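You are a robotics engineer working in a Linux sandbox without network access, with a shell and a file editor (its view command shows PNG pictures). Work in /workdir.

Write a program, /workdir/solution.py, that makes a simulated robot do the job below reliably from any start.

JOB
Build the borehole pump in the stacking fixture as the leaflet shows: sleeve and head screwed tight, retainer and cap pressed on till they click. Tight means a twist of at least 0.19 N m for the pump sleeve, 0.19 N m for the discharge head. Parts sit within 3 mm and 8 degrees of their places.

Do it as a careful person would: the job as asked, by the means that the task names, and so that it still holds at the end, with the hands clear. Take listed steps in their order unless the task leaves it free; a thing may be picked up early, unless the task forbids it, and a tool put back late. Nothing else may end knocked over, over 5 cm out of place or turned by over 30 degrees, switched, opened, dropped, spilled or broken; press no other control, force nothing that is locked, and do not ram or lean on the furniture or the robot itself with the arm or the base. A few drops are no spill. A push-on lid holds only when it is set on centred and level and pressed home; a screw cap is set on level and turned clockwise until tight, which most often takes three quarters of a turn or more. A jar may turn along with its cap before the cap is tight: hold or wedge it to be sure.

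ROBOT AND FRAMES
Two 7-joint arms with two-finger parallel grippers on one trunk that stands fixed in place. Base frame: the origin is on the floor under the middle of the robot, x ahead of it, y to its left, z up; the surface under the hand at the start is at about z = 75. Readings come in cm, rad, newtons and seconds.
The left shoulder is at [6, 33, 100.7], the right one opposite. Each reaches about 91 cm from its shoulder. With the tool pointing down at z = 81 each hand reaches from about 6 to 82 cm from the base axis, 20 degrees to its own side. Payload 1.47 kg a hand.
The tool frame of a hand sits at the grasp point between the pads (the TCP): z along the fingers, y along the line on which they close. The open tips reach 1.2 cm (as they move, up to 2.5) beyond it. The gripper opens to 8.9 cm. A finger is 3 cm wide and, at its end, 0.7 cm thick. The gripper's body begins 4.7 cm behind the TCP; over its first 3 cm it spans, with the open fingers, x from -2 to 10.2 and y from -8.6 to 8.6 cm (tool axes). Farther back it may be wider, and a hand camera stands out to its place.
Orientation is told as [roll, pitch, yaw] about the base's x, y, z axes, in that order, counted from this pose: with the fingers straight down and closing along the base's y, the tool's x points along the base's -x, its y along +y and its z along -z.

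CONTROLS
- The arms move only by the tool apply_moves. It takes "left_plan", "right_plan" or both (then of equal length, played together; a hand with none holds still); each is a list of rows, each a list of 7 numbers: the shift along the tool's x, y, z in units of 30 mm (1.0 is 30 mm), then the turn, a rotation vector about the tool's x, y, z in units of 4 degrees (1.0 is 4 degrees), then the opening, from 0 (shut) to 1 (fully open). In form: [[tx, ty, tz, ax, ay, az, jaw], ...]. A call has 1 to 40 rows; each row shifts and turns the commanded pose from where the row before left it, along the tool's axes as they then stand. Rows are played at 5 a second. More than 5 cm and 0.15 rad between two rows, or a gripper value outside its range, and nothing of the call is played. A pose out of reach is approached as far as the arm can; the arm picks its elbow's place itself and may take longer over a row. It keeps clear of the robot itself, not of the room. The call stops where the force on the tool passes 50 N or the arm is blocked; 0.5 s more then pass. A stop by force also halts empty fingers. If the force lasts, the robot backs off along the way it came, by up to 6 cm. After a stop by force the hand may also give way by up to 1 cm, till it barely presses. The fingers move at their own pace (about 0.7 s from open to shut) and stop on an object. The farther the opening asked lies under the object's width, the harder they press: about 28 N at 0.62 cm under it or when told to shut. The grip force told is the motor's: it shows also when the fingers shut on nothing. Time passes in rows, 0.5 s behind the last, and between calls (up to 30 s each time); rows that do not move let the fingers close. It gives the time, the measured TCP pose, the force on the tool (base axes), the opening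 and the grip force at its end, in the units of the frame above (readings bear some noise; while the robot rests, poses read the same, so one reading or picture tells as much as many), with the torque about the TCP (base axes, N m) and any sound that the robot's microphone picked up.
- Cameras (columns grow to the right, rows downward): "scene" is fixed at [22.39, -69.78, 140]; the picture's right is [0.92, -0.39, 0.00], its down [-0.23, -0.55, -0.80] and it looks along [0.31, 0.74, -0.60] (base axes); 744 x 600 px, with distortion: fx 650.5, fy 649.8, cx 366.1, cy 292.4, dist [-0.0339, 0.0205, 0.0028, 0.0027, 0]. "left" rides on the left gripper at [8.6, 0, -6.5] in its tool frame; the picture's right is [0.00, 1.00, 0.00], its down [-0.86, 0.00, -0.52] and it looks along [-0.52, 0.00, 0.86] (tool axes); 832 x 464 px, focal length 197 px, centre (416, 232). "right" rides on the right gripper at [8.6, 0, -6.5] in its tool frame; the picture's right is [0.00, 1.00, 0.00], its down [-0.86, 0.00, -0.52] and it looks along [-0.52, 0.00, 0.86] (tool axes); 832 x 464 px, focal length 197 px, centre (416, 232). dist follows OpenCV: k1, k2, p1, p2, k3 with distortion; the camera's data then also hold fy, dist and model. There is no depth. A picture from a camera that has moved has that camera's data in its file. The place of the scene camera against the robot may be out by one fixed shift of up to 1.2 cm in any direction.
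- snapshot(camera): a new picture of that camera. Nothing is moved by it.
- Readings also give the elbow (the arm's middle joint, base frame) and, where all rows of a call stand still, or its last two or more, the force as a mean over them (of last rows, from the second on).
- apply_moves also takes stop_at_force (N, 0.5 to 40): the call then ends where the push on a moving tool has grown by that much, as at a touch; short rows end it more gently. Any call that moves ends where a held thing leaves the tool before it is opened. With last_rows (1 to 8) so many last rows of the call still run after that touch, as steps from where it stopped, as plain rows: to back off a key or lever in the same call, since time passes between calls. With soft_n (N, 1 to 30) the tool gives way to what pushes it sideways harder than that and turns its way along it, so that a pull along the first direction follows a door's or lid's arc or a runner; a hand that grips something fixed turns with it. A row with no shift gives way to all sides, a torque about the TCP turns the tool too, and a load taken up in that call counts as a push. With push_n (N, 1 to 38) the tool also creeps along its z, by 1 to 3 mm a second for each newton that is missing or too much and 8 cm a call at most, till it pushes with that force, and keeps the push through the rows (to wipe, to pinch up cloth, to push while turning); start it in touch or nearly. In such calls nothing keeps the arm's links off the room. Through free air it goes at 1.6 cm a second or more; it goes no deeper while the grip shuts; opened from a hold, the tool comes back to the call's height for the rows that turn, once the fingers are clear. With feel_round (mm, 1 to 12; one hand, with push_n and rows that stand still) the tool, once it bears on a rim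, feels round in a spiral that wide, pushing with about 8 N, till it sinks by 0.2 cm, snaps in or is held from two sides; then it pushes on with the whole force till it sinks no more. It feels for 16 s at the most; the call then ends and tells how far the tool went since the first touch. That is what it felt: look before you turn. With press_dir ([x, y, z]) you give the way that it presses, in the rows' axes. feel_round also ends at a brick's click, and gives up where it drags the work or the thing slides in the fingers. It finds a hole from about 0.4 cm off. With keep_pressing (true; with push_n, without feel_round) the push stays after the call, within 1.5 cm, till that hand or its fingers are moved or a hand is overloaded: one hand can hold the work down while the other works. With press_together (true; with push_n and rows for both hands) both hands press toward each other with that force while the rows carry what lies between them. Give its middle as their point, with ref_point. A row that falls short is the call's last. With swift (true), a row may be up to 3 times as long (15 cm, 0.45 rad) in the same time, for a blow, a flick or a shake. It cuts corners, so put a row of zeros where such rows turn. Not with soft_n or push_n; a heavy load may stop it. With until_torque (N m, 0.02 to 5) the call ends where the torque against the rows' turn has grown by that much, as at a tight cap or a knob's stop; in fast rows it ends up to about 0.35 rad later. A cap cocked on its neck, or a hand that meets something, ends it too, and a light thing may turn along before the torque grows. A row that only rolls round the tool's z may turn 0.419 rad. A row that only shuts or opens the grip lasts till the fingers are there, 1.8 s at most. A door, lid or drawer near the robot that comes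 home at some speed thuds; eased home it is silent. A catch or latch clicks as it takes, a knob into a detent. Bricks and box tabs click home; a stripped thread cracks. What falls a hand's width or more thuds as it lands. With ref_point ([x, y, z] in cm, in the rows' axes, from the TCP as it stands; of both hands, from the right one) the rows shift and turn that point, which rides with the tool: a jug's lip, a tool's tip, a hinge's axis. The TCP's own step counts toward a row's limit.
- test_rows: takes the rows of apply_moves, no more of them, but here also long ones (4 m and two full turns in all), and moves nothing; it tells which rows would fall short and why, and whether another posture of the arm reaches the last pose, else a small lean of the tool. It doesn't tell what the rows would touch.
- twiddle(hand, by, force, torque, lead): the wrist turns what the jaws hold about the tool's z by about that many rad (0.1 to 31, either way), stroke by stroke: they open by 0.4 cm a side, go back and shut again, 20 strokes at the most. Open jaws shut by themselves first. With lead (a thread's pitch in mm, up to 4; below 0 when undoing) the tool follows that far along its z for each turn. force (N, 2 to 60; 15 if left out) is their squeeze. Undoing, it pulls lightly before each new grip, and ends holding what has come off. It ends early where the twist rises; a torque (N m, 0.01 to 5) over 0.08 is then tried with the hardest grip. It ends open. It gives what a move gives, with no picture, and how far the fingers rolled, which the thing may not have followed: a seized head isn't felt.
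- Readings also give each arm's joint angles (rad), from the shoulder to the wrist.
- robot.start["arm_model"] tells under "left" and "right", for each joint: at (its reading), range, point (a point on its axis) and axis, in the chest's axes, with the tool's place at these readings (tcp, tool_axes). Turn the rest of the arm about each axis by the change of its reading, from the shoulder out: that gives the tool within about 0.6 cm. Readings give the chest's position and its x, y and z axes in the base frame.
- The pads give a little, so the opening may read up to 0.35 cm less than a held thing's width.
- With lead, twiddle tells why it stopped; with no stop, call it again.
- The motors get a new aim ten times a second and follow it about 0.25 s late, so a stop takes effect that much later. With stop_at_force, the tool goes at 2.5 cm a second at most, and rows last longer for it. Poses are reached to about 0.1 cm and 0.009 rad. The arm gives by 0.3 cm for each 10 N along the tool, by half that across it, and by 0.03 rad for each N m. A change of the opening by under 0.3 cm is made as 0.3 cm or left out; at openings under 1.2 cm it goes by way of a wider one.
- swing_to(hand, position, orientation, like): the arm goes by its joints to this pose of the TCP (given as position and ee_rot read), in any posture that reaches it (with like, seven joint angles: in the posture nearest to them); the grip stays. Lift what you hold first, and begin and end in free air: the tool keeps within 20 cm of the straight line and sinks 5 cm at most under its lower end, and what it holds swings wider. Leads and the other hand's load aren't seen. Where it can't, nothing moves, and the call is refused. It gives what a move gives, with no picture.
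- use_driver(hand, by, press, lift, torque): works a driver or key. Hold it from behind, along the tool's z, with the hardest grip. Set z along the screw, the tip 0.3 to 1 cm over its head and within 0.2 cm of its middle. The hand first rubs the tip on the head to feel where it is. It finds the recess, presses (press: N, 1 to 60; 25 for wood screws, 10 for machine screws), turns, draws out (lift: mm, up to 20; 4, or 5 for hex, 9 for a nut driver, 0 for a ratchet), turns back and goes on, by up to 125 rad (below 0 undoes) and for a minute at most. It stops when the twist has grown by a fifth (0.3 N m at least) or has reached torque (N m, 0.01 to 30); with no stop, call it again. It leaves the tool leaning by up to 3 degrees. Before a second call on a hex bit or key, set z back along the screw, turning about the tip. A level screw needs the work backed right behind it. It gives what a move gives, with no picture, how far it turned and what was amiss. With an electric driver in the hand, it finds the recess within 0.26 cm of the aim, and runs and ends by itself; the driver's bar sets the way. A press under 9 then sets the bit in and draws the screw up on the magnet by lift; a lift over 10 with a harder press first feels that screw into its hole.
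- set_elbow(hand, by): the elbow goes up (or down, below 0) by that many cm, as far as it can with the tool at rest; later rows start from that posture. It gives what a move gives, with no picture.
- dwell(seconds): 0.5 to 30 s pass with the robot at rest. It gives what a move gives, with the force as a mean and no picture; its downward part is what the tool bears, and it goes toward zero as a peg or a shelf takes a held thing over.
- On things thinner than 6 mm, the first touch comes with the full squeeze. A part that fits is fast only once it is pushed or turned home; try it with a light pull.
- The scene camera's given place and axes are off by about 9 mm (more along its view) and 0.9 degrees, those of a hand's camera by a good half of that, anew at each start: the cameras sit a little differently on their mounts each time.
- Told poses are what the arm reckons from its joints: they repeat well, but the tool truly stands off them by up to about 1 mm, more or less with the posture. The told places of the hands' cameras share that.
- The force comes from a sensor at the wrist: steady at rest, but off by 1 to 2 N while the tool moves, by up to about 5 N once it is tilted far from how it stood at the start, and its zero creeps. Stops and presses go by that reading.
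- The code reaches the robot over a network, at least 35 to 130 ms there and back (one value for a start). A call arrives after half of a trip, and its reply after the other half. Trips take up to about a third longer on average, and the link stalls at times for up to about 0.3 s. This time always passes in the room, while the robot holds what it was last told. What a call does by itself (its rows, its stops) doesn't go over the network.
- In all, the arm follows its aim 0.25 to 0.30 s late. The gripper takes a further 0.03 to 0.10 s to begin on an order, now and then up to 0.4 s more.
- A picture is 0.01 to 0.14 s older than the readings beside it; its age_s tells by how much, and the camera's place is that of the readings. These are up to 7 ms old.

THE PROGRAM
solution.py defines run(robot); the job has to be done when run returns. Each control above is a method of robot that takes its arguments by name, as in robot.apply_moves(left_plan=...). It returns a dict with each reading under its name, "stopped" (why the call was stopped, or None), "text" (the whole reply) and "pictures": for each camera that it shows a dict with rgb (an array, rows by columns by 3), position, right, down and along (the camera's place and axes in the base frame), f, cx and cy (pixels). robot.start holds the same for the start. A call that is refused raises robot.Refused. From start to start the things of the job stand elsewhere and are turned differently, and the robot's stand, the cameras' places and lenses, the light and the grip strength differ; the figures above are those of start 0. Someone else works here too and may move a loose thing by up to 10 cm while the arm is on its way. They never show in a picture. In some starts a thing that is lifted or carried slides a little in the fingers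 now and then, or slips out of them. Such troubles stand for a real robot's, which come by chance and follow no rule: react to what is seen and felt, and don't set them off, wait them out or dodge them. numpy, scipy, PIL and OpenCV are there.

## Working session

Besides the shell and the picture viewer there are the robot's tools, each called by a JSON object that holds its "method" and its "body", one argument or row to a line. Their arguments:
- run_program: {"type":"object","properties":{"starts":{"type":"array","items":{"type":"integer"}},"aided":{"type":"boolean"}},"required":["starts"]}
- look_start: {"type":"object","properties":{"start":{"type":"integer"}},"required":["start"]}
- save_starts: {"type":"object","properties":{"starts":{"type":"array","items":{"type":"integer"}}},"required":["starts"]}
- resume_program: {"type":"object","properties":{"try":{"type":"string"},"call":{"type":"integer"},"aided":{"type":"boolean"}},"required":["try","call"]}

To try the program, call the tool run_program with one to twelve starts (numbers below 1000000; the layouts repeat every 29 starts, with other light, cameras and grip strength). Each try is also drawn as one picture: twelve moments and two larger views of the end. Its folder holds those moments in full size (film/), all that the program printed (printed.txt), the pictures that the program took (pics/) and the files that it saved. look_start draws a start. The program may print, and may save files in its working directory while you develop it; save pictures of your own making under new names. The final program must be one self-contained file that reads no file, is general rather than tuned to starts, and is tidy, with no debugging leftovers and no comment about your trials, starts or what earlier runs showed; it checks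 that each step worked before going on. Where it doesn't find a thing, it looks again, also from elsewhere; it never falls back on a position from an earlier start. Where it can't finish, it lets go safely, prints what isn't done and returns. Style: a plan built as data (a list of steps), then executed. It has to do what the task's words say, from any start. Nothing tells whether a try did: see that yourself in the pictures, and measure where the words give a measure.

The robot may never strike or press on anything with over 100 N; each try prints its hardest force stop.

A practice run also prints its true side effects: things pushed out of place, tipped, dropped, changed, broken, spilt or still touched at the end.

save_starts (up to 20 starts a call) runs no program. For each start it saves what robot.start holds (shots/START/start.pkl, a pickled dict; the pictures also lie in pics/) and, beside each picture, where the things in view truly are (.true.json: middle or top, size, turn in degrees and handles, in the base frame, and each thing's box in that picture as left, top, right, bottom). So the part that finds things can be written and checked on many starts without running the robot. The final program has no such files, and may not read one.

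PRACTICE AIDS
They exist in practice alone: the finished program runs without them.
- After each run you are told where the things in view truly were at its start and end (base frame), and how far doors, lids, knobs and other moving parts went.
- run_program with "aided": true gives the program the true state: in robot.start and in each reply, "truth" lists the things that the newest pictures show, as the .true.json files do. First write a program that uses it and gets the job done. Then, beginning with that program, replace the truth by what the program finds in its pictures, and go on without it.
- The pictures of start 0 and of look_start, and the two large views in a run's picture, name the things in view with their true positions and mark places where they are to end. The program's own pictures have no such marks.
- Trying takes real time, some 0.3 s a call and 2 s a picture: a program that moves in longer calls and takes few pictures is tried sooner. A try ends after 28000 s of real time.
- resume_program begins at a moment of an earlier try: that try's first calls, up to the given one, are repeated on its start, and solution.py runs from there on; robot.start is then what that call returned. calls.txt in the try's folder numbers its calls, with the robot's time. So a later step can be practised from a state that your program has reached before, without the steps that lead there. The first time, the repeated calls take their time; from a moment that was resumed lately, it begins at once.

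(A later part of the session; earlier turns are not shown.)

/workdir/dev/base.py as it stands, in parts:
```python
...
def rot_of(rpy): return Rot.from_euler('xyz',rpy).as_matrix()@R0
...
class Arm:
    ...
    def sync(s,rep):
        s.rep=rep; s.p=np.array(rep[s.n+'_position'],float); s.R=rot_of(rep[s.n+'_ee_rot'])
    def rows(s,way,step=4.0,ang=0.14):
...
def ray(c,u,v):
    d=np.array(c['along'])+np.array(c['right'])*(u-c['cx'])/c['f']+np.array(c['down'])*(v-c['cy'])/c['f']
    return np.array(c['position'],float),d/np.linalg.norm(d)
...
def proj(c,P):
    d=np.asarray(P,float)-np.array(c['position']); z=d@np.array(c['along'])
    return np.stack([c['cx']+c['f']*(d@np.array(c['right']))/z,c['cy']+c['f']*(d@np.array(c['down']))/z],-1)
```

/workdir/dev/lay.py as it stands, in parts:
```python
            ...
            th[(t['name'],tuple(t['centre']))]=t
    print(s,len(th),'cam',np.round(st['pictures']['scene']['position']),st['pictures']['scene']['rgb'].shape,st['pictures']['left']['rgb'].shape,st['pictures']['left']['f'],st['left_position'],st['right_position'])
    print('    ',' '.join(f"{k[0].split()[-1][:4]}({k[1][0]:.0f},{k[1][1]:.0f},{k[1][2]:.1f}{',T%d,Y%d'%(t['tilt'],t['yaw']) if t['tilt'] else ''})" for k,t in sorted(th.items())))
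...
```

View /workdir/view/a.png

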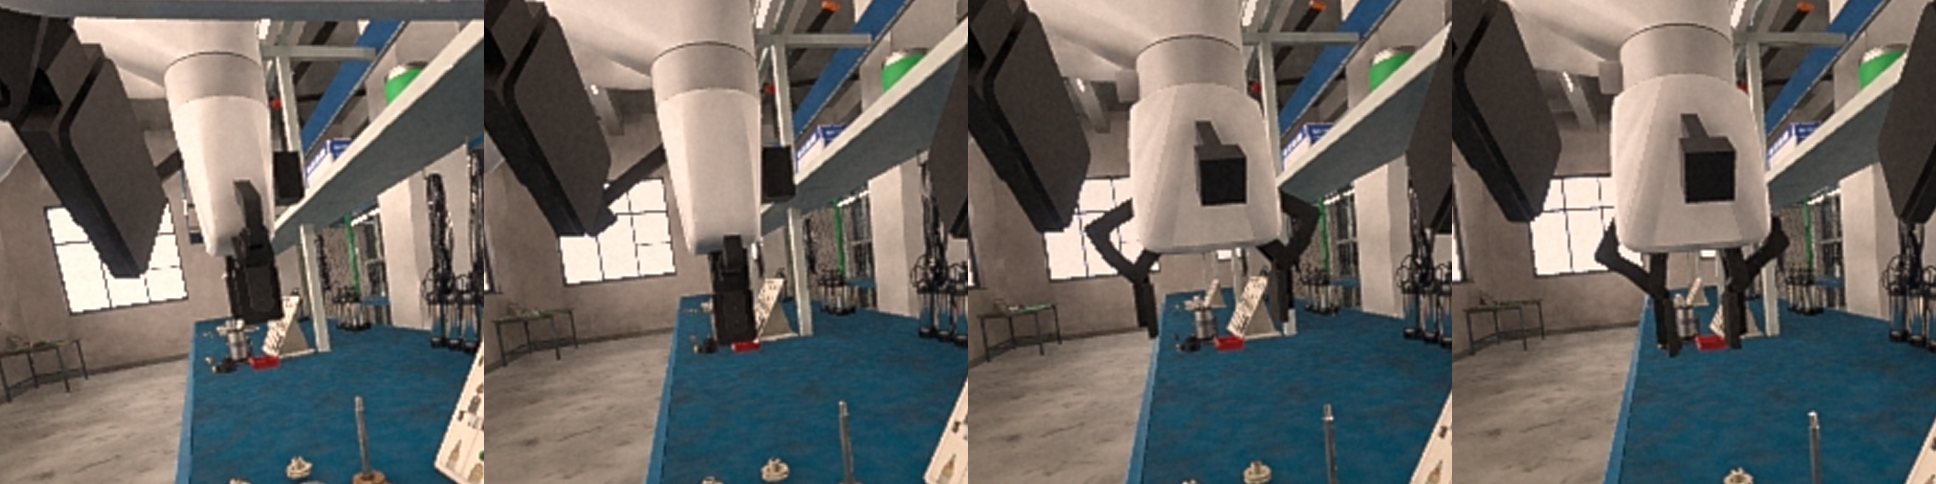

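View /workdir/view/b.png

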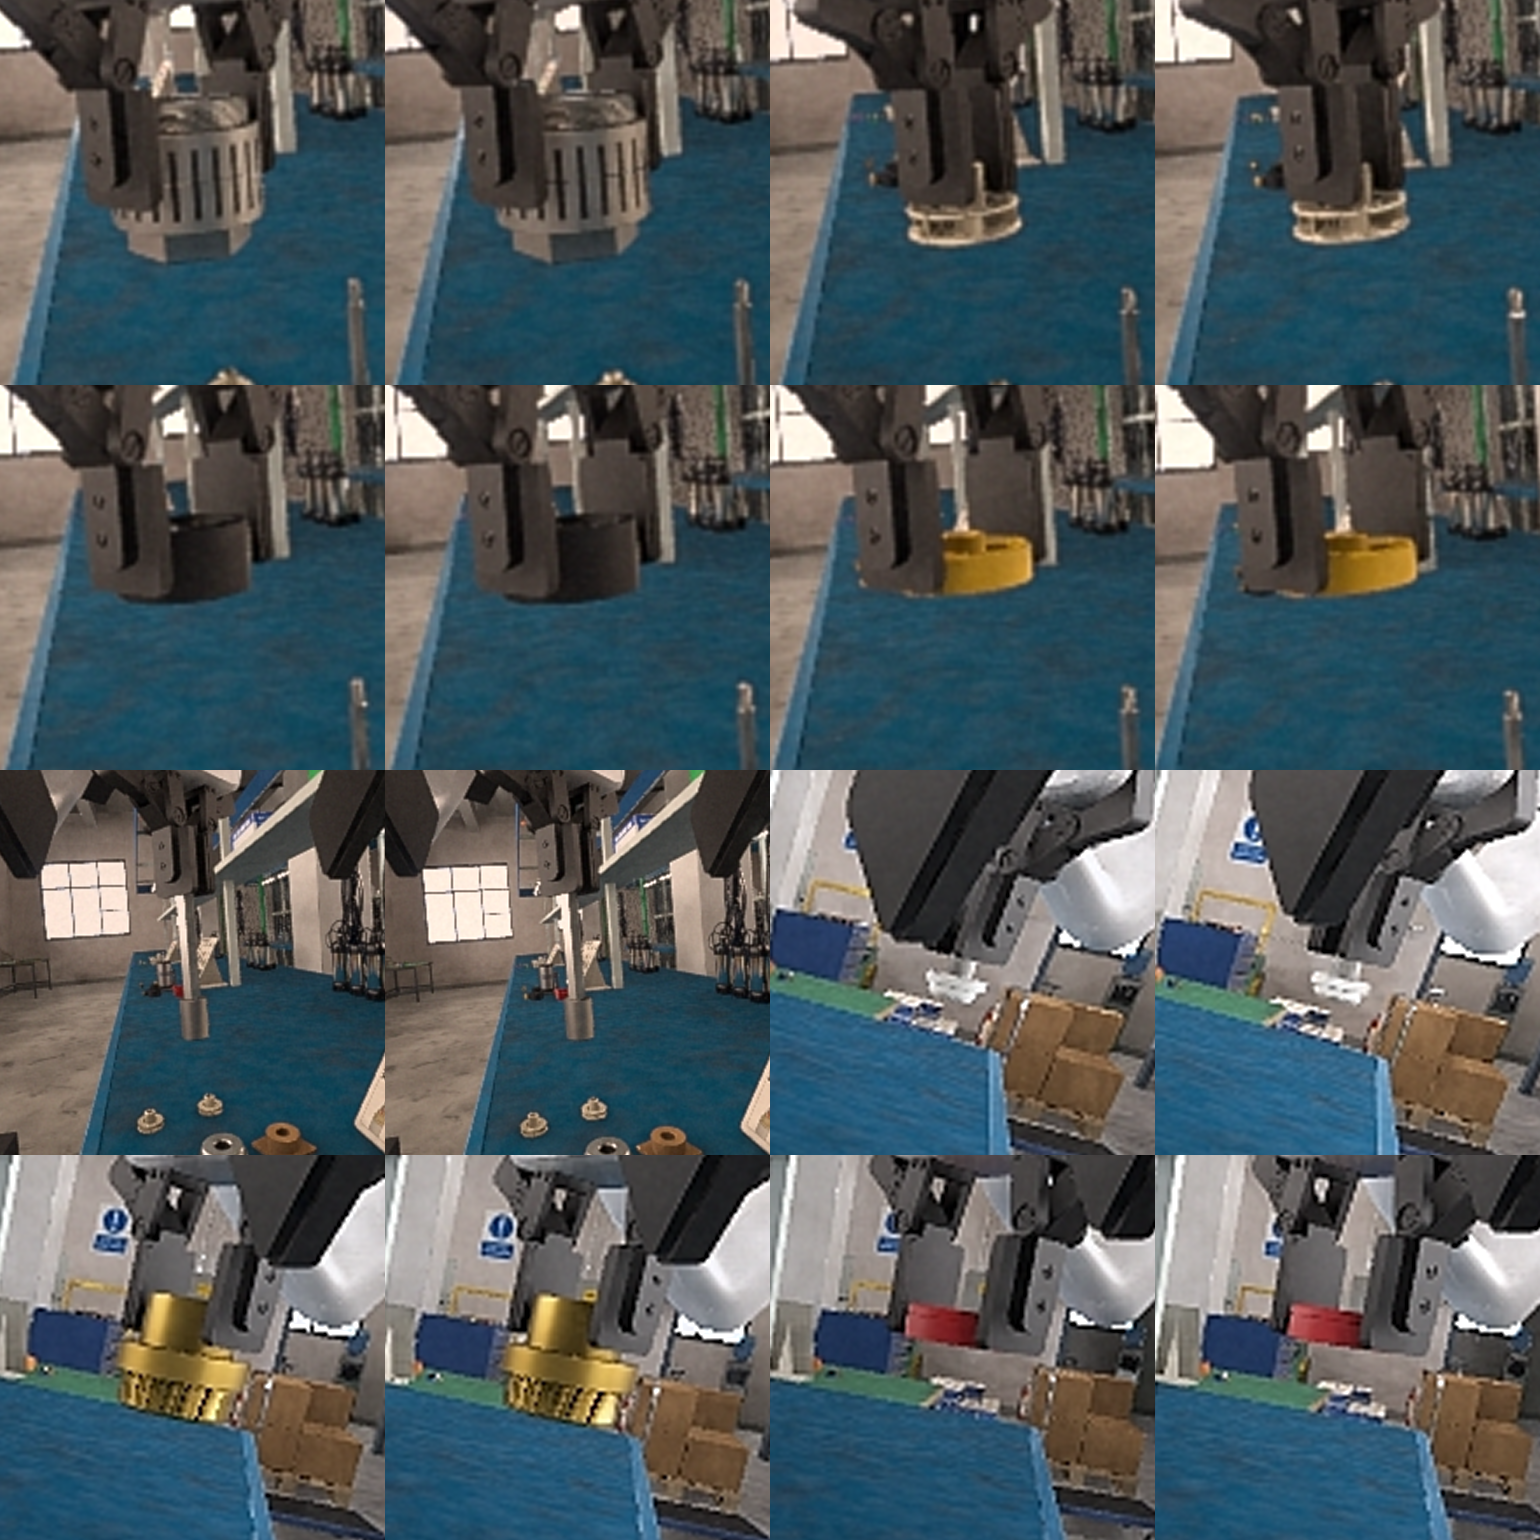

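```bash
cd /workdir; cat > dev/grid.py <<'E'
import sys; sys.path.insert(0,'dev')
from base import *
def plane_view(c,O,ex,ey,xr,yr,s=30,step=1):
    xs=np.arange(xr[0],xr[1],1/s); ys=np.arange(yr[0],yr[1],1/s)
    X,Y=np.meshgrid(xs,ys); P=np.array(O)+X[...,None]*np.array(ex)+Y[...,None]*np.array(ey)
    q=proj(c,P).astype(np.float32); w=cv2.remap(c['rgb'][:,:,::-1].copy(),q[...,0],q[...,1],cv2.INTER_CUBIC)
    g=w.copy()
    for x in np.arange(np.ceil(xr[0]/step)*step,xr[1],step):
        i=int((x-xr[0])*s); cv2.line(g,(i,0),(i,len(ys)),(0,255,0),1); cv2.putText(w,'%g'%x,(i+2,12),0,0.4,(0,0,255),1)
    for y in np.arange(np.ceil(yr[0]/step)*step,yr[1],step):
        i=int((y-yr[0])*s); cv2.line(g,(0,i),(len(xs),i),(0,255,0),1); cv2.putText(w,'%g'%y,(2,i-2),0,0.4,(0,0,255),1)
    return cv2.addWeighted(w,0.75,g,0.25,0)
if __name__=='__main__':
    o=pickle.load(open('runs/006_start0/out.pkl','rb'))
    ims=[]
    for i,ax in ((3,0),(4,1),(6,1),(9,1)):
        n,c,r=o[i]; R=rot_of(r['left_ee_rot']); print(r['left_finger_gap'],c['position'])
        ims.append(plane_view(c,r['left_position'],R[:,ax],R[:,2],(-10,12) if ax==0 else (-10,10),(-24,5),24,2))
    cv2.imwrite('view/a.png',np.hstack(ims))
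E
python3 dev/grid.py
```

```text
0.0 [ 38.59 -21.   106.78]
8.88 [ 38.71 -19.9  106.99]
5.28 [ 38.96 -18.26 107.24]
0.0 [ 39.07 -17.04 107.38]
```

View /workdir/view/a.png

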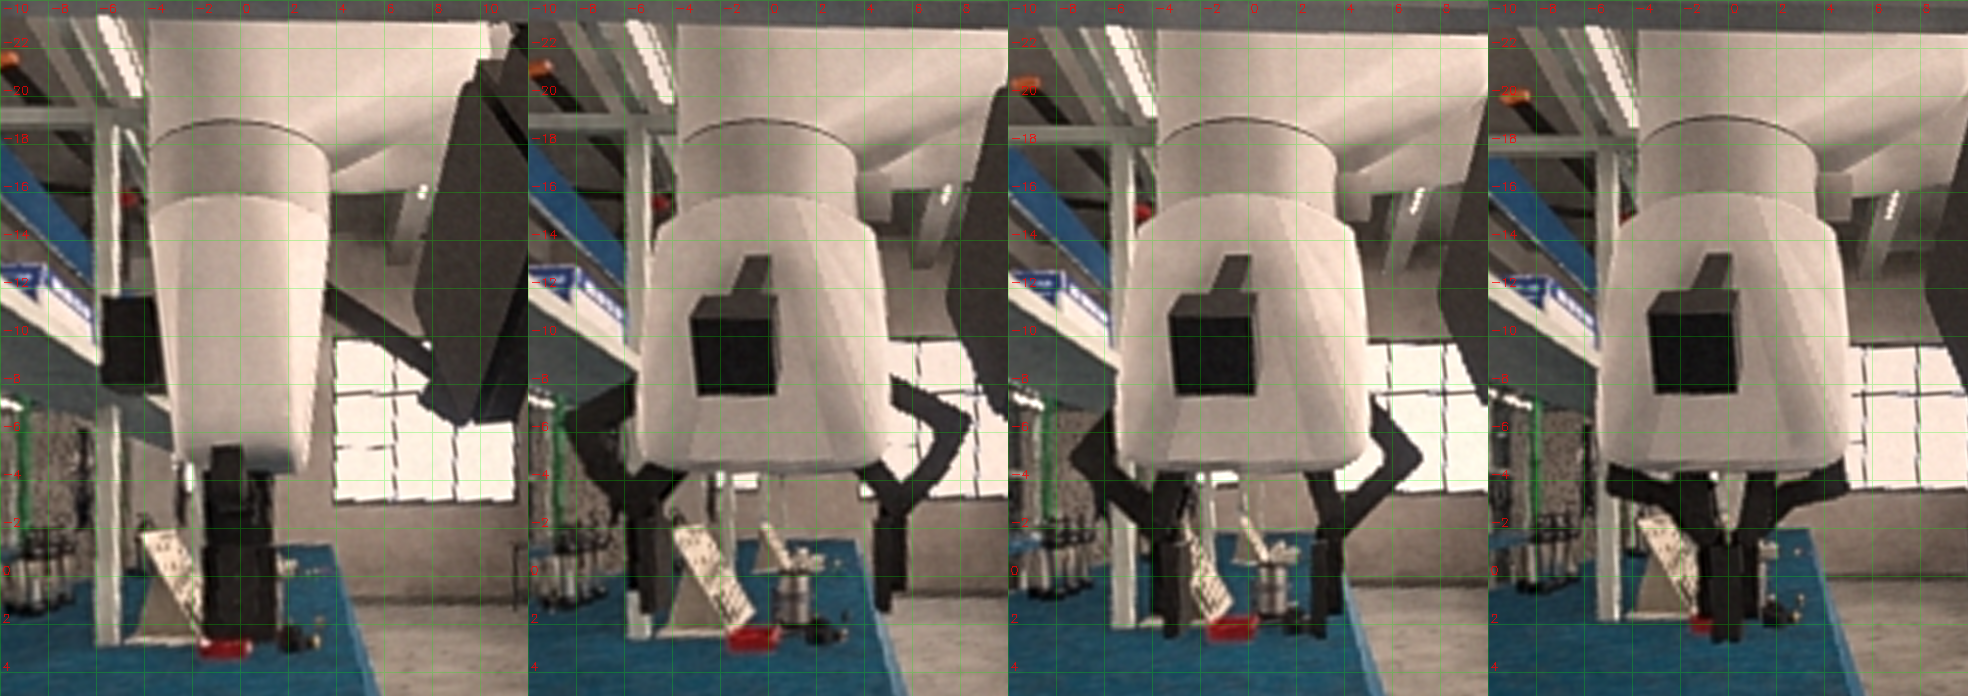

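```bash
cd /workdir; python3 -c "
import sys; sys.path.insert(0,'dev')
from base import *
o=pickle.load(open('runs/006_start0/out.pkl','rb'))
a=[o[0][1],o[22][1],o[25][1],o[31][1]]
for c in a: print(c['position'],c['along'])
cv2.imwrite('view/a.png',np.vstack([np.hstack([c['rgb'][::-1,::-1,::-1] for c in a[i:i+2]]) for i in (0,2)]))
"; ls runs/006_start0/film; cat runs/006_start0/calls.txt | head -0
```

```text
[ 37.47 -24.98 104.7 ] [ 0.2739  0.9448 -0.1802]
[ 38.58 -13.81 104.84] [ 0.1503  0.988  -0.0354]
[ 41.14  32.63 102.6 ] [ 0.4149 -0.8505 -0.3232]
[ 40.5   24.5  102.31] [ 0.3218 -0.9266 -0.1944]
00_0s.png
01_18s.png
02_29s.png
03_52s.png
04_71s.png
05_90s.png
06_104s.png
07_126s.png
08_151s.png
09_181s.png
10_203s.png
11_236s.png
```

View /workdir/view/a.png

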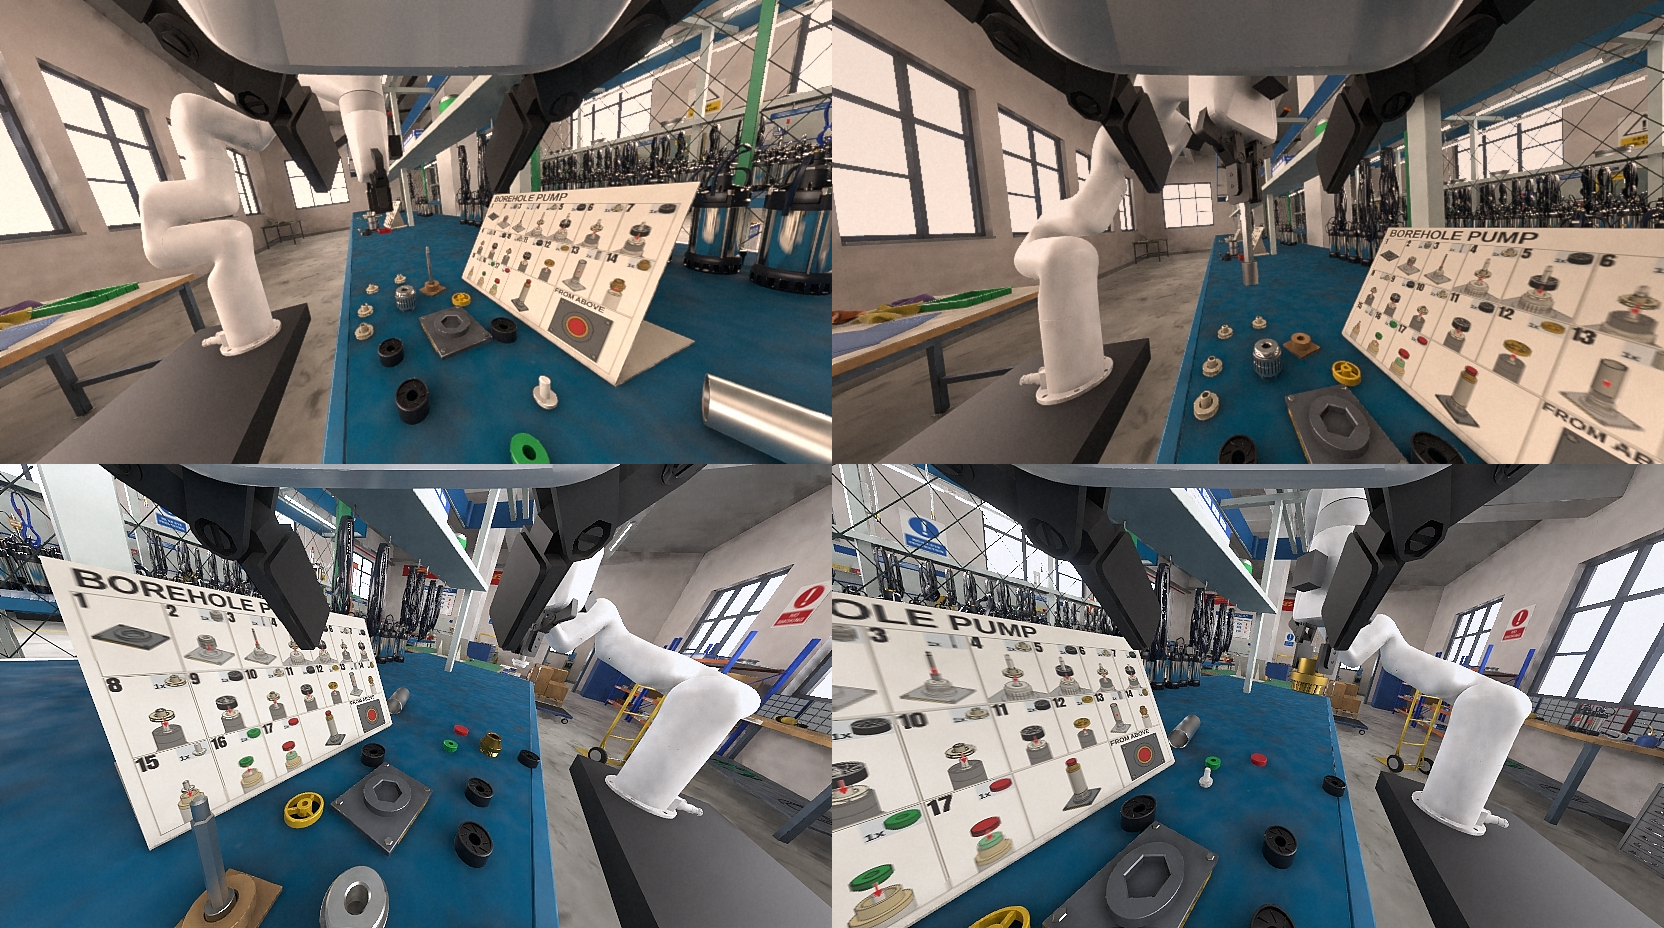

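View /workdir/runs/006_start0/film.png

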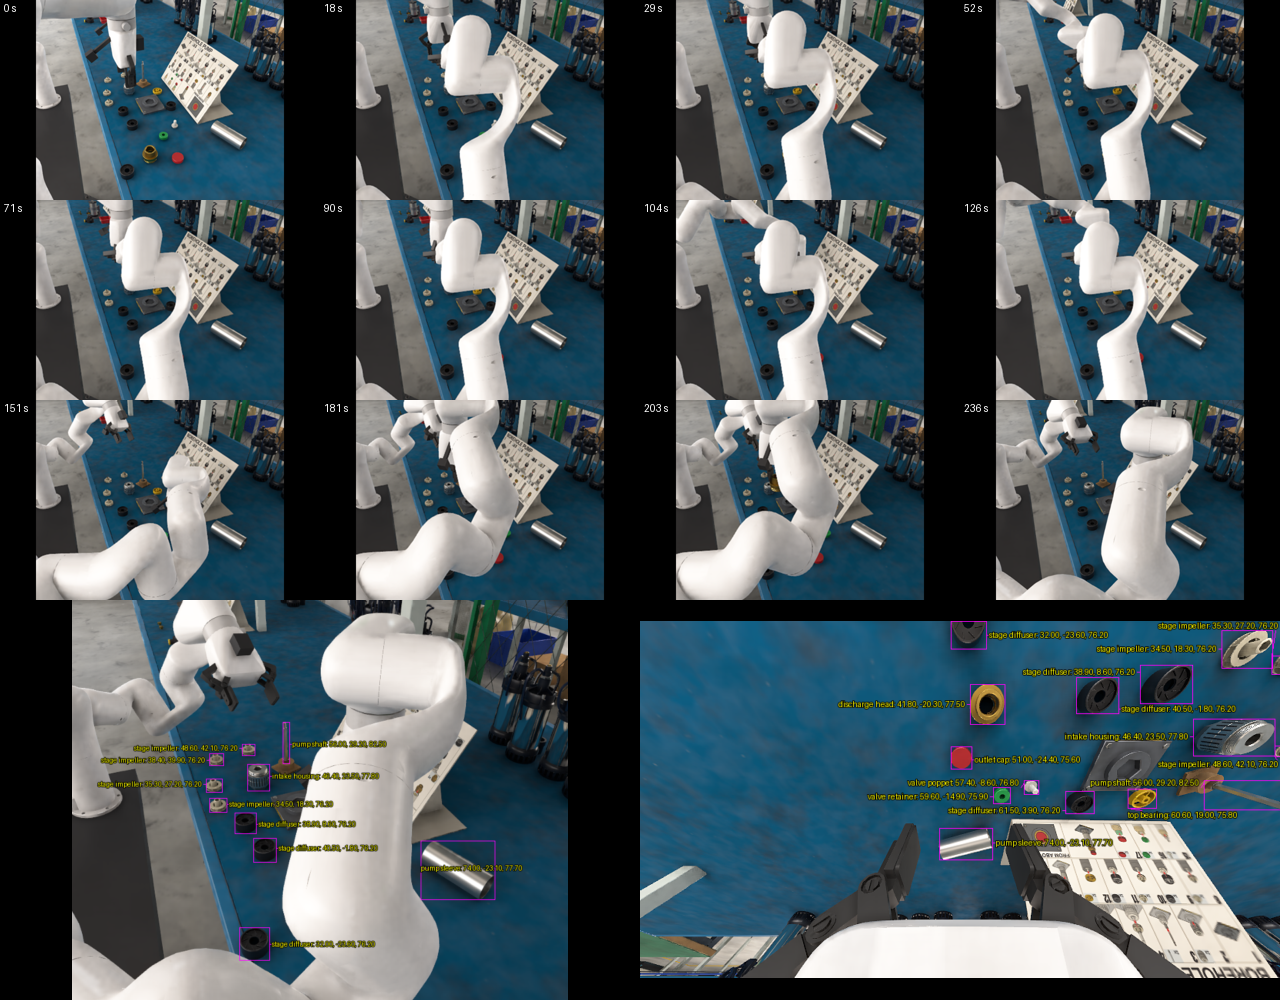

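```bash
cd /workdir; python3 -c "
import sys; sys.path.insert(0,'dev')
from base import *
o=pickle.load(open('runs/006_start0/out.pkl','rb'))
a=[o[0][1],o[22][1],o[25][1],o[31][1]]
def r(i,x,y): return ray(a[i],831-(x-832*(i%2)),463-(y-464*(i//2)))
def onz(rr,z): return rr[0]+rr[1]*(z-rr[0][2])/rr[1][2]
def ony(rr,y): return rr[0]+rr[1]*(y-rr[0][1])/rr[1][1]
p=onz(r(2,450,669),75);print('post',p,onz(r(3,1248,692),75))
print('corner',ony(r(2,487,588),p[1]),ony(r(3,1277,612),p[1]))
print(onz(r(1,1340,250),75))
for rr in (r(0,390,170),r(0,490,75),r(1,1265,188),r(1,1375,80),r(2,420,490),r(3,1160,490)):
    print([np.round(rr[0]+rr[1]*(x-rr[0][0])/rr[1][0],1) for x in (70,80,90)])
"
```

```text
post [  92.12817898 -127.18626277   75.        ] [  89.4368109  -117.54697657   75.        ]
corner [  80.84366824 -127.18626277  137.94222932] [  80.86645238 -127.18626277  137.16108821]
[146.79733106 149.10715138  75.        ]
[array([ 70. , 132.8, 126. ]), array([ 80. , 181.3, 132.6]), array([ 90. , 229.8, 139.1])]
[array([ 70. ,  14.1, 127.2]), array([ 80. ,  26.2, 134.1]), array([ 90. ,  38.2, 141. ])]
[array([ 70. , 105.5, 126.1]), array([ 80. , 143.5, 132.9]), array([ 90. , 181.5, 139.7])]
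[array([ 70. ,  19.7, 129.8]), array([ 80. ,  30.3, 137.8]), array([ 90. ,  41. , 145.8])]
[array([ 70. ,  -9.3, 128. ]), array([ 80. , -23.8, 136.8]), array([ 90. , -38.3, 145.6])]
[array([ 70. ,  -3.3, 125. ]), array([ 80. , -12.7, 132.7]), array([ 90. , -22.1, 140.4])]
```

```bash
cd /workdir
cat > dev/kin.py <<'E'
import sys; sys.path.insert(0,'dev')
from base import *
class Chain:
    def __init__(s,start,n):
        m=start['arm_model'][n]; A=np.array(start['chest axes']).T; o=np.array(start['chest position'])
        s.q0=np.array(m['at']); s.lim=np.array(m['range']); s.pt=np.array(m['point'])@A.T+o; s.ax=np.array(m['axis'])@A.T
        s.ax/=np.linalg.norm(s.ax,axis=1)[:,None]
        s.tcp=A@m['tcp']+o; s.R=Rot.from_matrix(A@np.array(m['tool_axes']).T).as_matrix()
    def fk(s,q):
        R=np.eye(3);t=np.zeros(3);P=[];A=[]
        for i in range(7):
            P.append(R@s.pt[i]+t);A.append(R@s.ax[i])
            r=cv2.Rodrigues(s.ax[i]*(q[i]-s.q0[i]))[0]
            t=t+R@(s.pt[i]-r@s.pt[i]);R=R@r
        return R@s.tcp+t,R@s.R,np.array(P),np.array(A)
if __name__=='__main__':
    st=pickle.load(open('shots/0/start.pkl','rb'))
    o=pickle.load(open('runs/006_start0/out.pkl','rb'))
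    for h in ('left','right'):
        C=Chain(st,h)
        for n,c,r in o[::3]:
            p,R,P,A=C.fk(r[h+'_joint angles'])
            print(h,r[h+'_position'],np.round(p-r[h+'_position'],2),r[h+'_ee_rot'],r[h+'_joint angles'],r[h+'_elbow'])
    for s in range(0,29,3):
        st=pickle.load(open(f'shots/{s}/start.pkl','rb')); print(st['left_position'],st['left_joint angles'],st['right_position'],st['right_joint angles'],st['chest position'])
E
python3 dev/kin.py
```

```text
left [42.01, 11.97, 104.02] [-0.01  0.03 -0.01] [0.0, 0.0, -0.001] [1.473, -0.325, -0.82, 2.046, -0.243, 1.33, -2.403] [9.2, 39.32, 129.6]
left [42.03, 11.98, 104.0] [ 0.01 -0.01  0.02] [0.0, 0.0, -0.001] [1.473, -0.325, -0.82, 2.046, -0.243, 1.328, -2.405] [9.2, 39.32, 129.6]
left [42.06, 12.03, 104.03] [ 0.02  0.02 -0.02] [0.0, 0.0, 1.571] [1.25, -0.267, -0.641, 2.049, -0.164, 1.312, -0.902] [7.8, 37.49, 130.12]
left [42.07, 12.03, 104.03] [ 0.01  0.02 -0.02] [0.0, 0.0, 1.571] [1.25, -0.267, -0.641, 2.049, -0.164, 1.312, -0.902] [7.8, 37.49, 130.12]
left [42.1, 8.03, 103.96] [-0.    0.05 -0.01] [-0.004, 0.002, -0.873] [2.002, -0.454, -1.169, 1.96, -0.419, 1.389, -3.06] [14.99, 41.01, 127.91]
left [42.02, 8.08, 103.97] [ 0.   -0.02  0.01] [0.004, -0.004, -0.875] [1.983, -0.45, -1.15, 1.969, -0.421, 1.381, -3.06] [14.7, 41.01, 128.01]
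left [42.03, 8.0, 104.02] [0.04 0.03 0.03] [0.003, 0.0, -0.866] [2.066, -0.527, -1.183, 1.955, -0.494, 1.422, -2.991] [16.5, 42.09, 126.99]
left [42.11, 8.01, 104.04] [ 0.03  0.06 -0.04] [0.005, 0.003, -0.869] [2.101, -0.56, -1.196, 1.948, -0.527, 1.443, -2.969] [17.31, 42.49, 126.49]
left [41.99, 7.95, 110.02] [-0.   -0.01  0.06] [-0.002, 0.0, -0.871] [2.138, -0.539, -1.159, 1.773, -0.489, 1.599, -2.991] [17.18, 41.61, 126.89]
left [47.72, 29.5, 102.46] [-0.01 -0.02 -0.03] [-0.257, -0.6, -0.78] [1.873, -2.018, -0.801, 2.229, -1.255, 1.822, -3.056] [17.91, 58.61, 91.41]
left [46.13, 22.12, 103.34] [-0.01  0.03 -0.03] [-0.271, -0.71, -0.885] [1.902, -2.014, -0.878, 2.328, -1.239, 1.637, -3.056] [18.91, 58.12, 91.2]
left [44.98, 16.75, 104.21] [0.01 0.03 0.02] [-0.257, -0.793, -0.979] [1.972, -2.018, -0.913, 2.375, -1.269, 1.525, -3.058] [20.72, 56.99, 90.92]
left [44.3, 14.54, 104.46] [0.01 0.02 0.01] [-0.246, -0.827, -1.021] [2.0, -2.018, -0.932, 2.396, -1.286, 1.478, -3.061] [21.4, 56.49, 90.79]
right [40.91, -15.06, 106.88] [ 0.02  0.03 -0.02] [0.206, -0.832, 1.11] [2.018, -2.019, -0.829, 2.428, -1.201, 1.538, -3.058] [21.59, -56.49, 91.21]
right [41.05, -10.94, 109.58] [ 0.01  0.04 -0.  ] [0.175, -0.894, 1.22] [2.213, -2.018, -0.766, 2.36, -1.255, 1.538, -3.061] [25.71, -53.26, 91.41]
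right [40.96, -8.17, 110.26] [0.04 0.03 0.05] [0.143, -0.918, 1.281] [2.297, -2.007, -0.766, 2.34, -1.302, 1.513, -3.061] [27.4, -51.6, 91.7]
right [40.9, -6.93, 110.55] [-0.03  0.04  0.03] [0.14, -0.936, 1.3] [2.334, -2.011, -0.768, 2.332, -1.321, 1.499, -3.063] [28.1, -50.81, 91.6]
right [40.89, -7.24, 110.55] [-0.01  0.06 -0.  ] [0.138, -0.935, 1.293] [2.323, -2.012, -0.768, 2.339, -1.321, 1.499, -3.06] [27.91, -51.01, 91.6]
right [40.65, -6.73, 109.98] [ 0.03 -0.01  0.02] [0.136, -0.95, 1.295] [2.311, -2.03, -0.792, 2.363, -1.34, 1.475, -3.06] [27.61, -51.1, 91.01]
right [40.46, -6.01, 109.43] [ 0.01  0.03 -0.03] [0.15, -0.965, 1.284] [2.288, -2.03, -0.836, 2.384, -1.351, 1.426, -3.058] [27.18, -51.41, 90.9]
right [40.35, -5.41, 109.18] [ 0.06  0.01 -0.01] [0.136, -0.977, 1.295] [2.271, -2.021, -0.867, 2.398, -1.363, 1.384, -3.061] [26.99, -51.71, 91.0]
right [40.23, -4.91, 108.9] [ 0.01  0.07 -0.03] [0.148, -0.983, 1.283] [2.269, -2.019, -0.887, 2.405, -1.372, 1.363, -3.054] [27.02, -51.7, 91.01]
right [41.89, -7.97, 104.07] [ 0.03  0.01 -0.03] [0.002, 0.0, 0.871] [2.492, -1.197, -1.056, 1.881, -1.026, 1.902, -2.587] [29.7, -45.29, 113.81]
right [42.01, -7.95, 104.07] [-0.04  0.07  0.03] [0.005, -0.004, 0.871] [2.494, -1.204, -1.052, 1.881, -1.031, 1.902, -2.588] [29.79, -45.31, 113.61]
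right [42.0, -8.03, 103.93] [0.03 0.1  0.04] [0.0, 0.005, 0.871] [2.491, -1.189, -1.063, 1.878, -1.023, 1.897, -2.594] [29.59, -45.29, 113.99]
right [42.07, -8.04, 104.02] [0.04 0.03 0.04] [0.0, -0.002, 0.874] [2.491, -1.201, -1.054, 1.881, -1.033, 1.902, -2.592] [29.79, -45.29, 113.7]
[44.62, 25.25, 100.89] [1.332, -0.527, -0.942, 2.185, -0.435, 1.311, -2.566] [37.19, -12.22, 106.87] [1.087, -0.391, -0.407, 2.1, -0.154, 1.407, -2.409] [0.02, 0.01, 100.7]
[49.37, 3.16, 106.63] [0.241, 0.182, 0.408, 1.552, -0.072, 1.426, -2.487] [42.69, -47.81, 100.62] [-1.325, -0.415, 0.812, 2.197, 0.314, 1.255, 2.484] [-0.0, -0.01, 100.7]
[48.84, 9.18, 100.93] [0.271, 0.045, 0.243, 1.868, -0.012, 1.23, -2.625] [47.68, -35.84, 103.94] [-1.077, -0.346, 0.871, 2.044, 0.269, 1.333, 2.841] [0.01, 0.01, 100.7]
[41.05, 21.36, 108.79] [0.646, -0.382, -0.26, 2.058, -0.098, 1.456, -2.726] [41.61, -20.19, 106.26] [1.401, -0.557, -0.812, 2.093, -0.396, 1.463, -2.424] [-0.0, 0.01, 100.7]
[38.62, 6.44, 105.56] [0.583, -0.201, 0.091, 2.002, 0.019, 1.339, -2.475] [55.85, -27.89, 99.83] [1.977, -0.641, -1.539, 1.808, -0.654, 1.403, -2.569] [0.0, -0.02, 100.71]
[37.21, 12.25, 108.56] [1.061, -0.384, -0.382, 2.049, -0.14, 1.449, -2.417] [42.0, -19.44, 103.91] [1.428, -0.539, -0.85, 2.14, -0.405, 1.393, -2.412] [-0.0, 0.0, 100.7]
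[43.39, 16.06, 100.01] [0.686, -0.223, -0.239, 2.175, -0.058, 1.185, -2.667] [41.57, -20.39, 103.64] [1.407, -0.576, -0.841, 2.168, -0.422, 1.398, -2.409] [0.01, -0.01, 100.71]
[45.25, 9.91, 104.79] [0.48, -0.082, 0.049, 1.899, 0.003, 1.323, -2.611] [54.97, -31.68, 102.44] [1.824, -0.557, -1.487, 1.803, -0.562, 1.417, -2.695] [0.01, -0.0, 100.71]
[38.12, 8.9, 109.58] [0.86, -0.26, -0.185, 1.937, -0.047, 1.461, -2.454] [46.69, -26.19, 101.52] [1.538, -0.621, -1.098, 2.098, -0.555, 1.389, -2.503] [0.01, 0.0, 100.7]
[35.35, 16.89, 109.67] [0.922, -0.51, -0.307, 2.121, -0.148, 1.511, -2.482] [37.67, -10.69, 107.94] [0.846, -0.318, -0.194, 2.035, -0.061, 1.417, -2.471] [0.02, 0.02, 100.71]
```

```bash
cd /workdir; cat > dev/ortho.py <<'E'
import sys; sys.path.insert(0,'dev')
from base import *
def ortho(c,z=76,s=4):
    X,Y=np.meshgrid(np.arange(105,10,-1/s),np.arange(70,-60,-1/s),indexing='ij')
    P=np.stack([X,Y,np.full_like(X,z)],-1)
    q=proj(c,P).astype(np.float32)
    return cv2.remap(c['rgb'][:,:,::-1].copy(),q[...,0],q[...,1],cv2.INTER_LINEAR)
if __name__=='__main__':
    ims=[]
    for s in map(int,sys.argv[1:]):
        st=pickle.load(open(f'shots/{s}/start.pkl','rb'))
        ims+= [ortho(st['pictures'][h],s=3.8) for h in ('left','right')]
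    cv2.imwrite('view/a.png',np.vstack([np.hstack(ims[i:i+4]) for i in range(0,len(ims),4)]))
E
python3 dev/ortho.py 2 4 9 15 17 20 24 27
```

```text
(no output)
```

View /workdir/view/a.png

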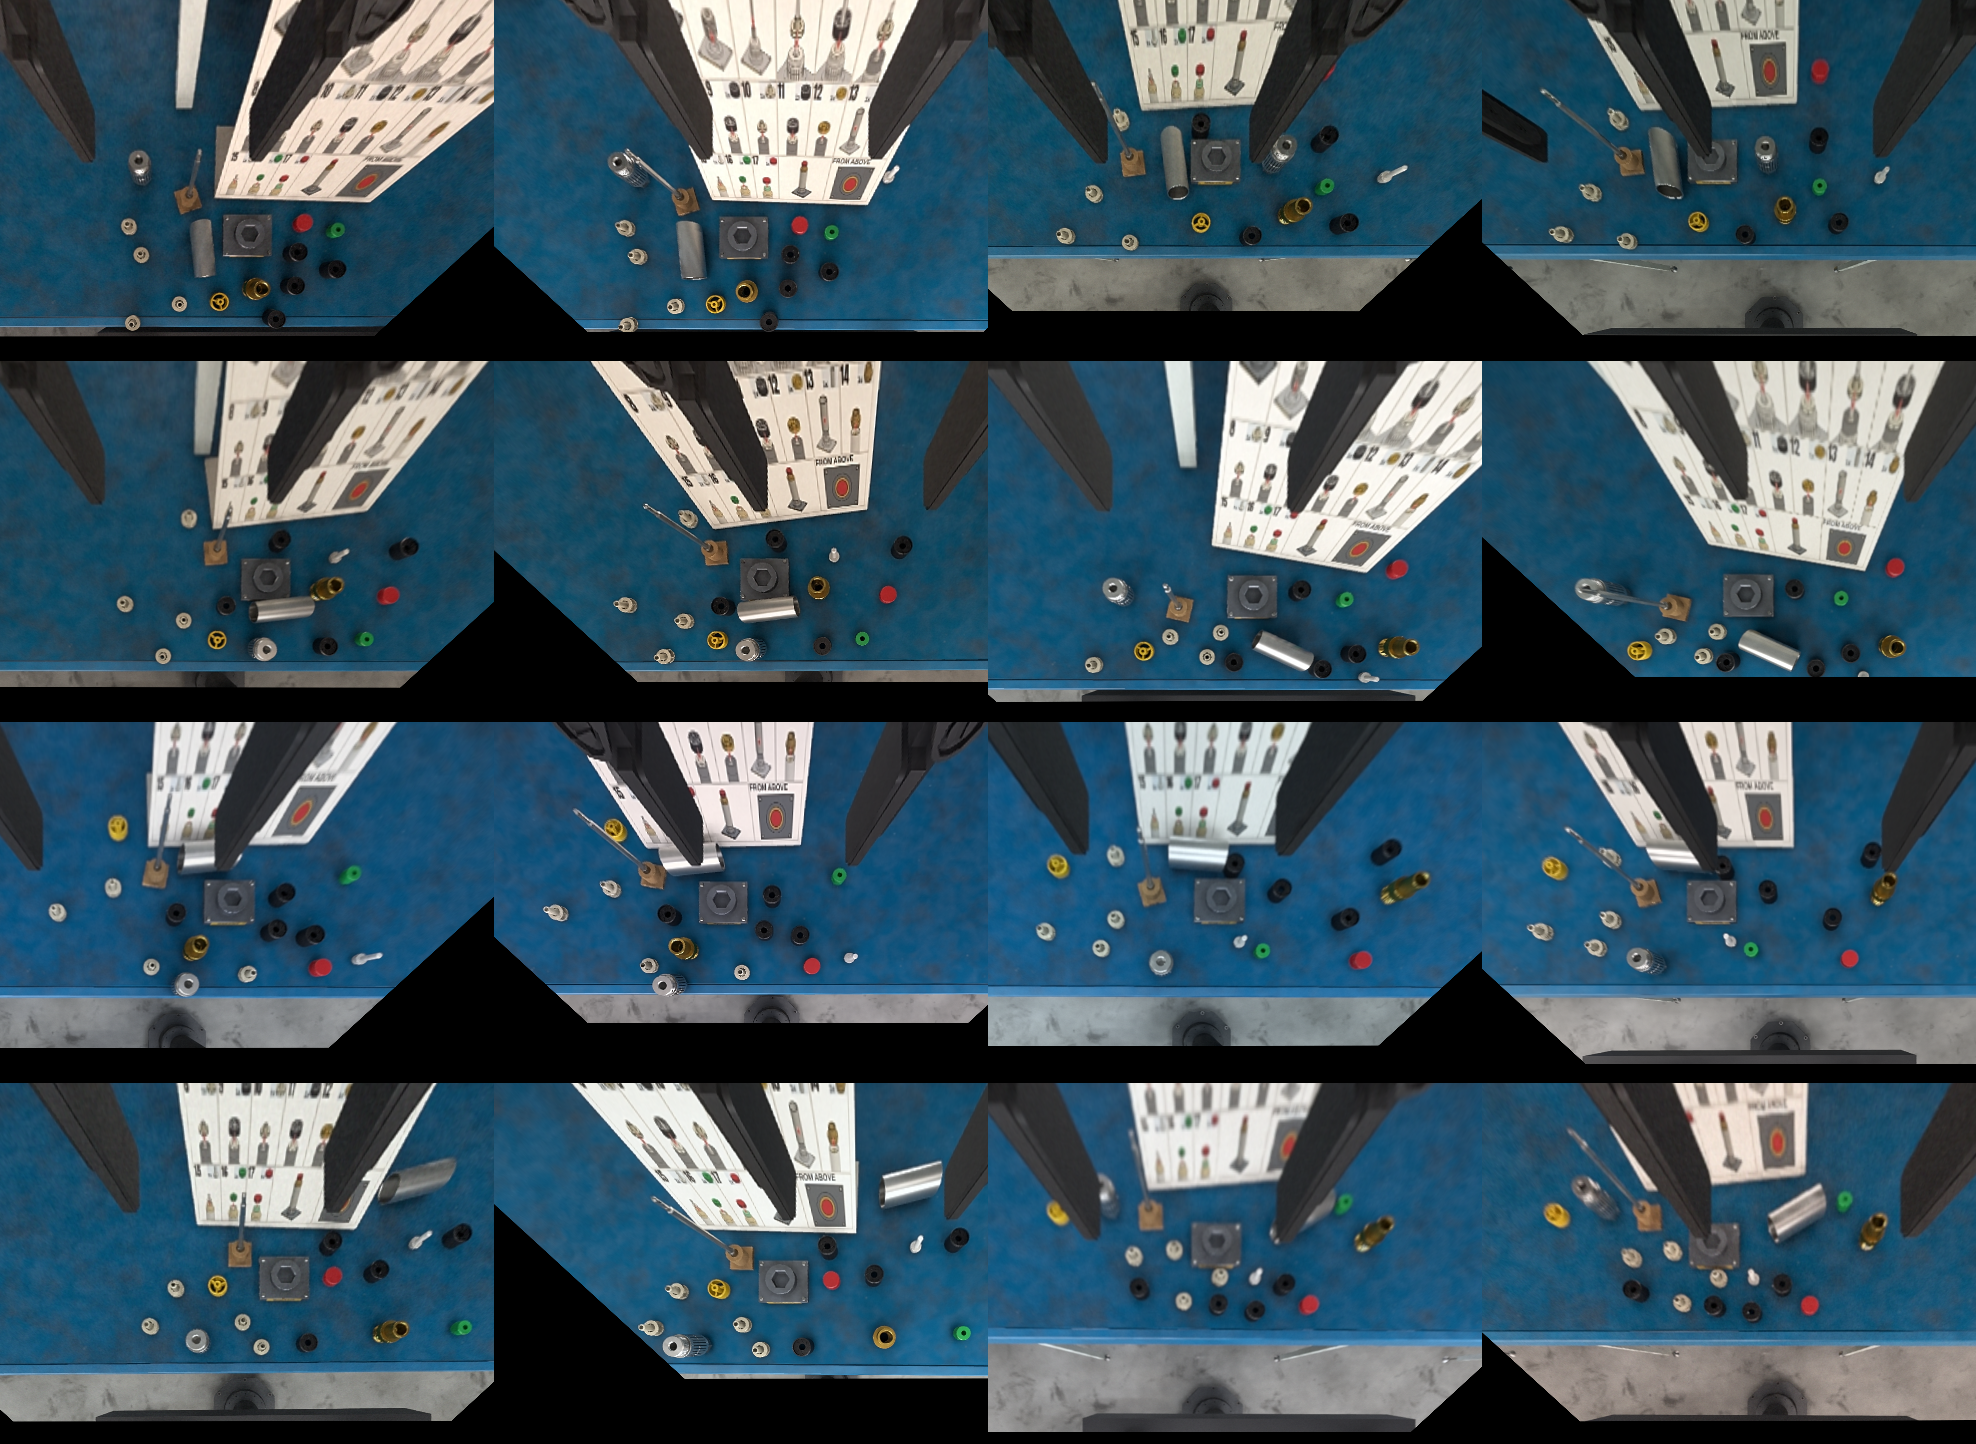

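```bash
cd /workdir; cat > dev/colors.py <<'E'
import sys; sys.path.insert(0,'dev')
from base import *
import json,collections
def truth(s):
    th={}
    for c in ['scene','left','right']:
        for t in json.load(open(f'shots/{s}/pics/000_{c}.true.json'))['things']: th[(t['name'],tuple(t['centre']))]=t
    return list(th.values())
if __name__=='__main__':
  D=collections.defaultdict(list)
  for s in range(29):
    st=pickle.load(open(f'shots/{s}/start.pkl','rb'))
    for h in ('left','right'):
        c=st['pictures'][h]; im=c['rgb'].astype(float)
        m=(im[...,2]>2*im[...,0]+15); tb=np.median(im[m],0); D['table'].append(np.r_[tb,tb[2]])
        D['body'].append(np.r_[np.median(im[455:,380:450].reshape(-1,3),0),tb[2]])
        for t in truth(s):
            P=np.array(t['centre']);P[2]=t['foot_top_z'][1]-0.3*t['size'][0]*0
            nm=t['name']
            if nm=='pump shaft': P[2]=76.5
            if 'impeller' in nm or 'poppet' in nm: P[2]=76.2
            if 'sleeve' in nm or 'head' in nm: P[2]=78
            r=t['size'][0]/2*0.8 if nm!='pump shaft' else 2.5
            a=np.arange(24)*np.pi/12
            q=proj(c,np.concatenate([P+np.stack([rr*np.cos(a),rr*np.sin(a),0*a],1) for rr in (r,r*.7)]))
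            if q[:,1].max()<270 and q.min()>0 and q[:,0].max()<831 and abs(q[:,0]-416).max()<150:
                D[nm].append(np.r_[np.median(im[q[:,1].astype(int),q[:,0].astype(int)],0),tb[2]])
  for k,v in D.items():
    v=np.array(v); f=np.stack([v[:,:3].max(1)/v[:,3],(v[:,2]-v[:,0])/(v[:,2]+v[:,0]+20),(v[:,1]-v[:,0])/(v[:,1]+v[:,0]+20)],1)
    print(k,len(v),np.median(v[:,:3],0),'V',np.percentile(f[:,0],[2,50,98]).round(2),'BR',np.percentile(f[:,1],[2,50,98]).round(2),'GR',np.percentile(f[:,2],[2,50,98]).round(2))
  print(np.percentile(np.array(D['table']),[0,50,100],axis=0))
E
python3 dev/colors.py
```

```text
table 58 [ 29.  82. 114.] V [1. 1. 1.] BR [0.49 0.52 0.57] GR [0.37 0.41 0.44]
body 58 [229.5 229.  232.5] V [0.98 2.08 2.47] BR [-0.06  0.    0.23] GR [-0.04  0.    0.16]
intake housing 17 [138. 141. 139.] V [0.96 1.2  1.96] BR [-0.07  0.01  0.05] GR [-0.03  0.01  0.04]
pump shaft 23 [126.  101.   73.5] V [0.92 1.09 1.27] BR [-0.28 -0.24 -0.15] GR [-0.13 -0.1  -0.06]
stage impeller 93 [166. 160. 141.] V [1.11 1.49 1.78] BR [-0.13 -0.07 -0.01] GR [-0.05 -0.02  0.02]
stage diffuser 117 [29.5 32.  34. ] V [0.24 0.3  0.49] BR [-0.06  0.04  0.16] GR [-0.04  0.03  0.14]
top bearing 23 [113.5  91.5  27. ] V [0.58 1.12 1.44] BR [-0.67 -0.53 -0.34] GR [-0.14 -0.09 -0.06]
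valve poppet 29 [172.  170.5 163. ] V [1.08 1.55 1.81] BR [-0.09 -0.01  0.07] GR [-0.05 -0.    0.05]
discharge head 23 [90.  70.5 28.5] V [0.59 0.76 1.05] BR [-0.55 -0.43 -0.31] GR [-0.16 -0.11 -0.06]
valve retainer 29 [ 39. 135.  72.] V [0.87 1.23 1.36] BR [0.14 0.25 0.44] GR [0.41 0.5  0.56]
outlet cap 25 [172.   49.   53.5] V [1.28 1.53 1.77] BR [-0.57 -0.48 -0.36] GR [-0.57 -0.51 -0.41]
pump sleeve 25 [138. 133. 129.] V [0.95 1.23 1.64] BR [-0.07 -0.01  0.02] GR [-0.03  0.    0.03]
[[ 17.  59.  86.  86.]
 [ 29.  82. 114. 114.]
 [ 39. 103. 147. 147.]]
```

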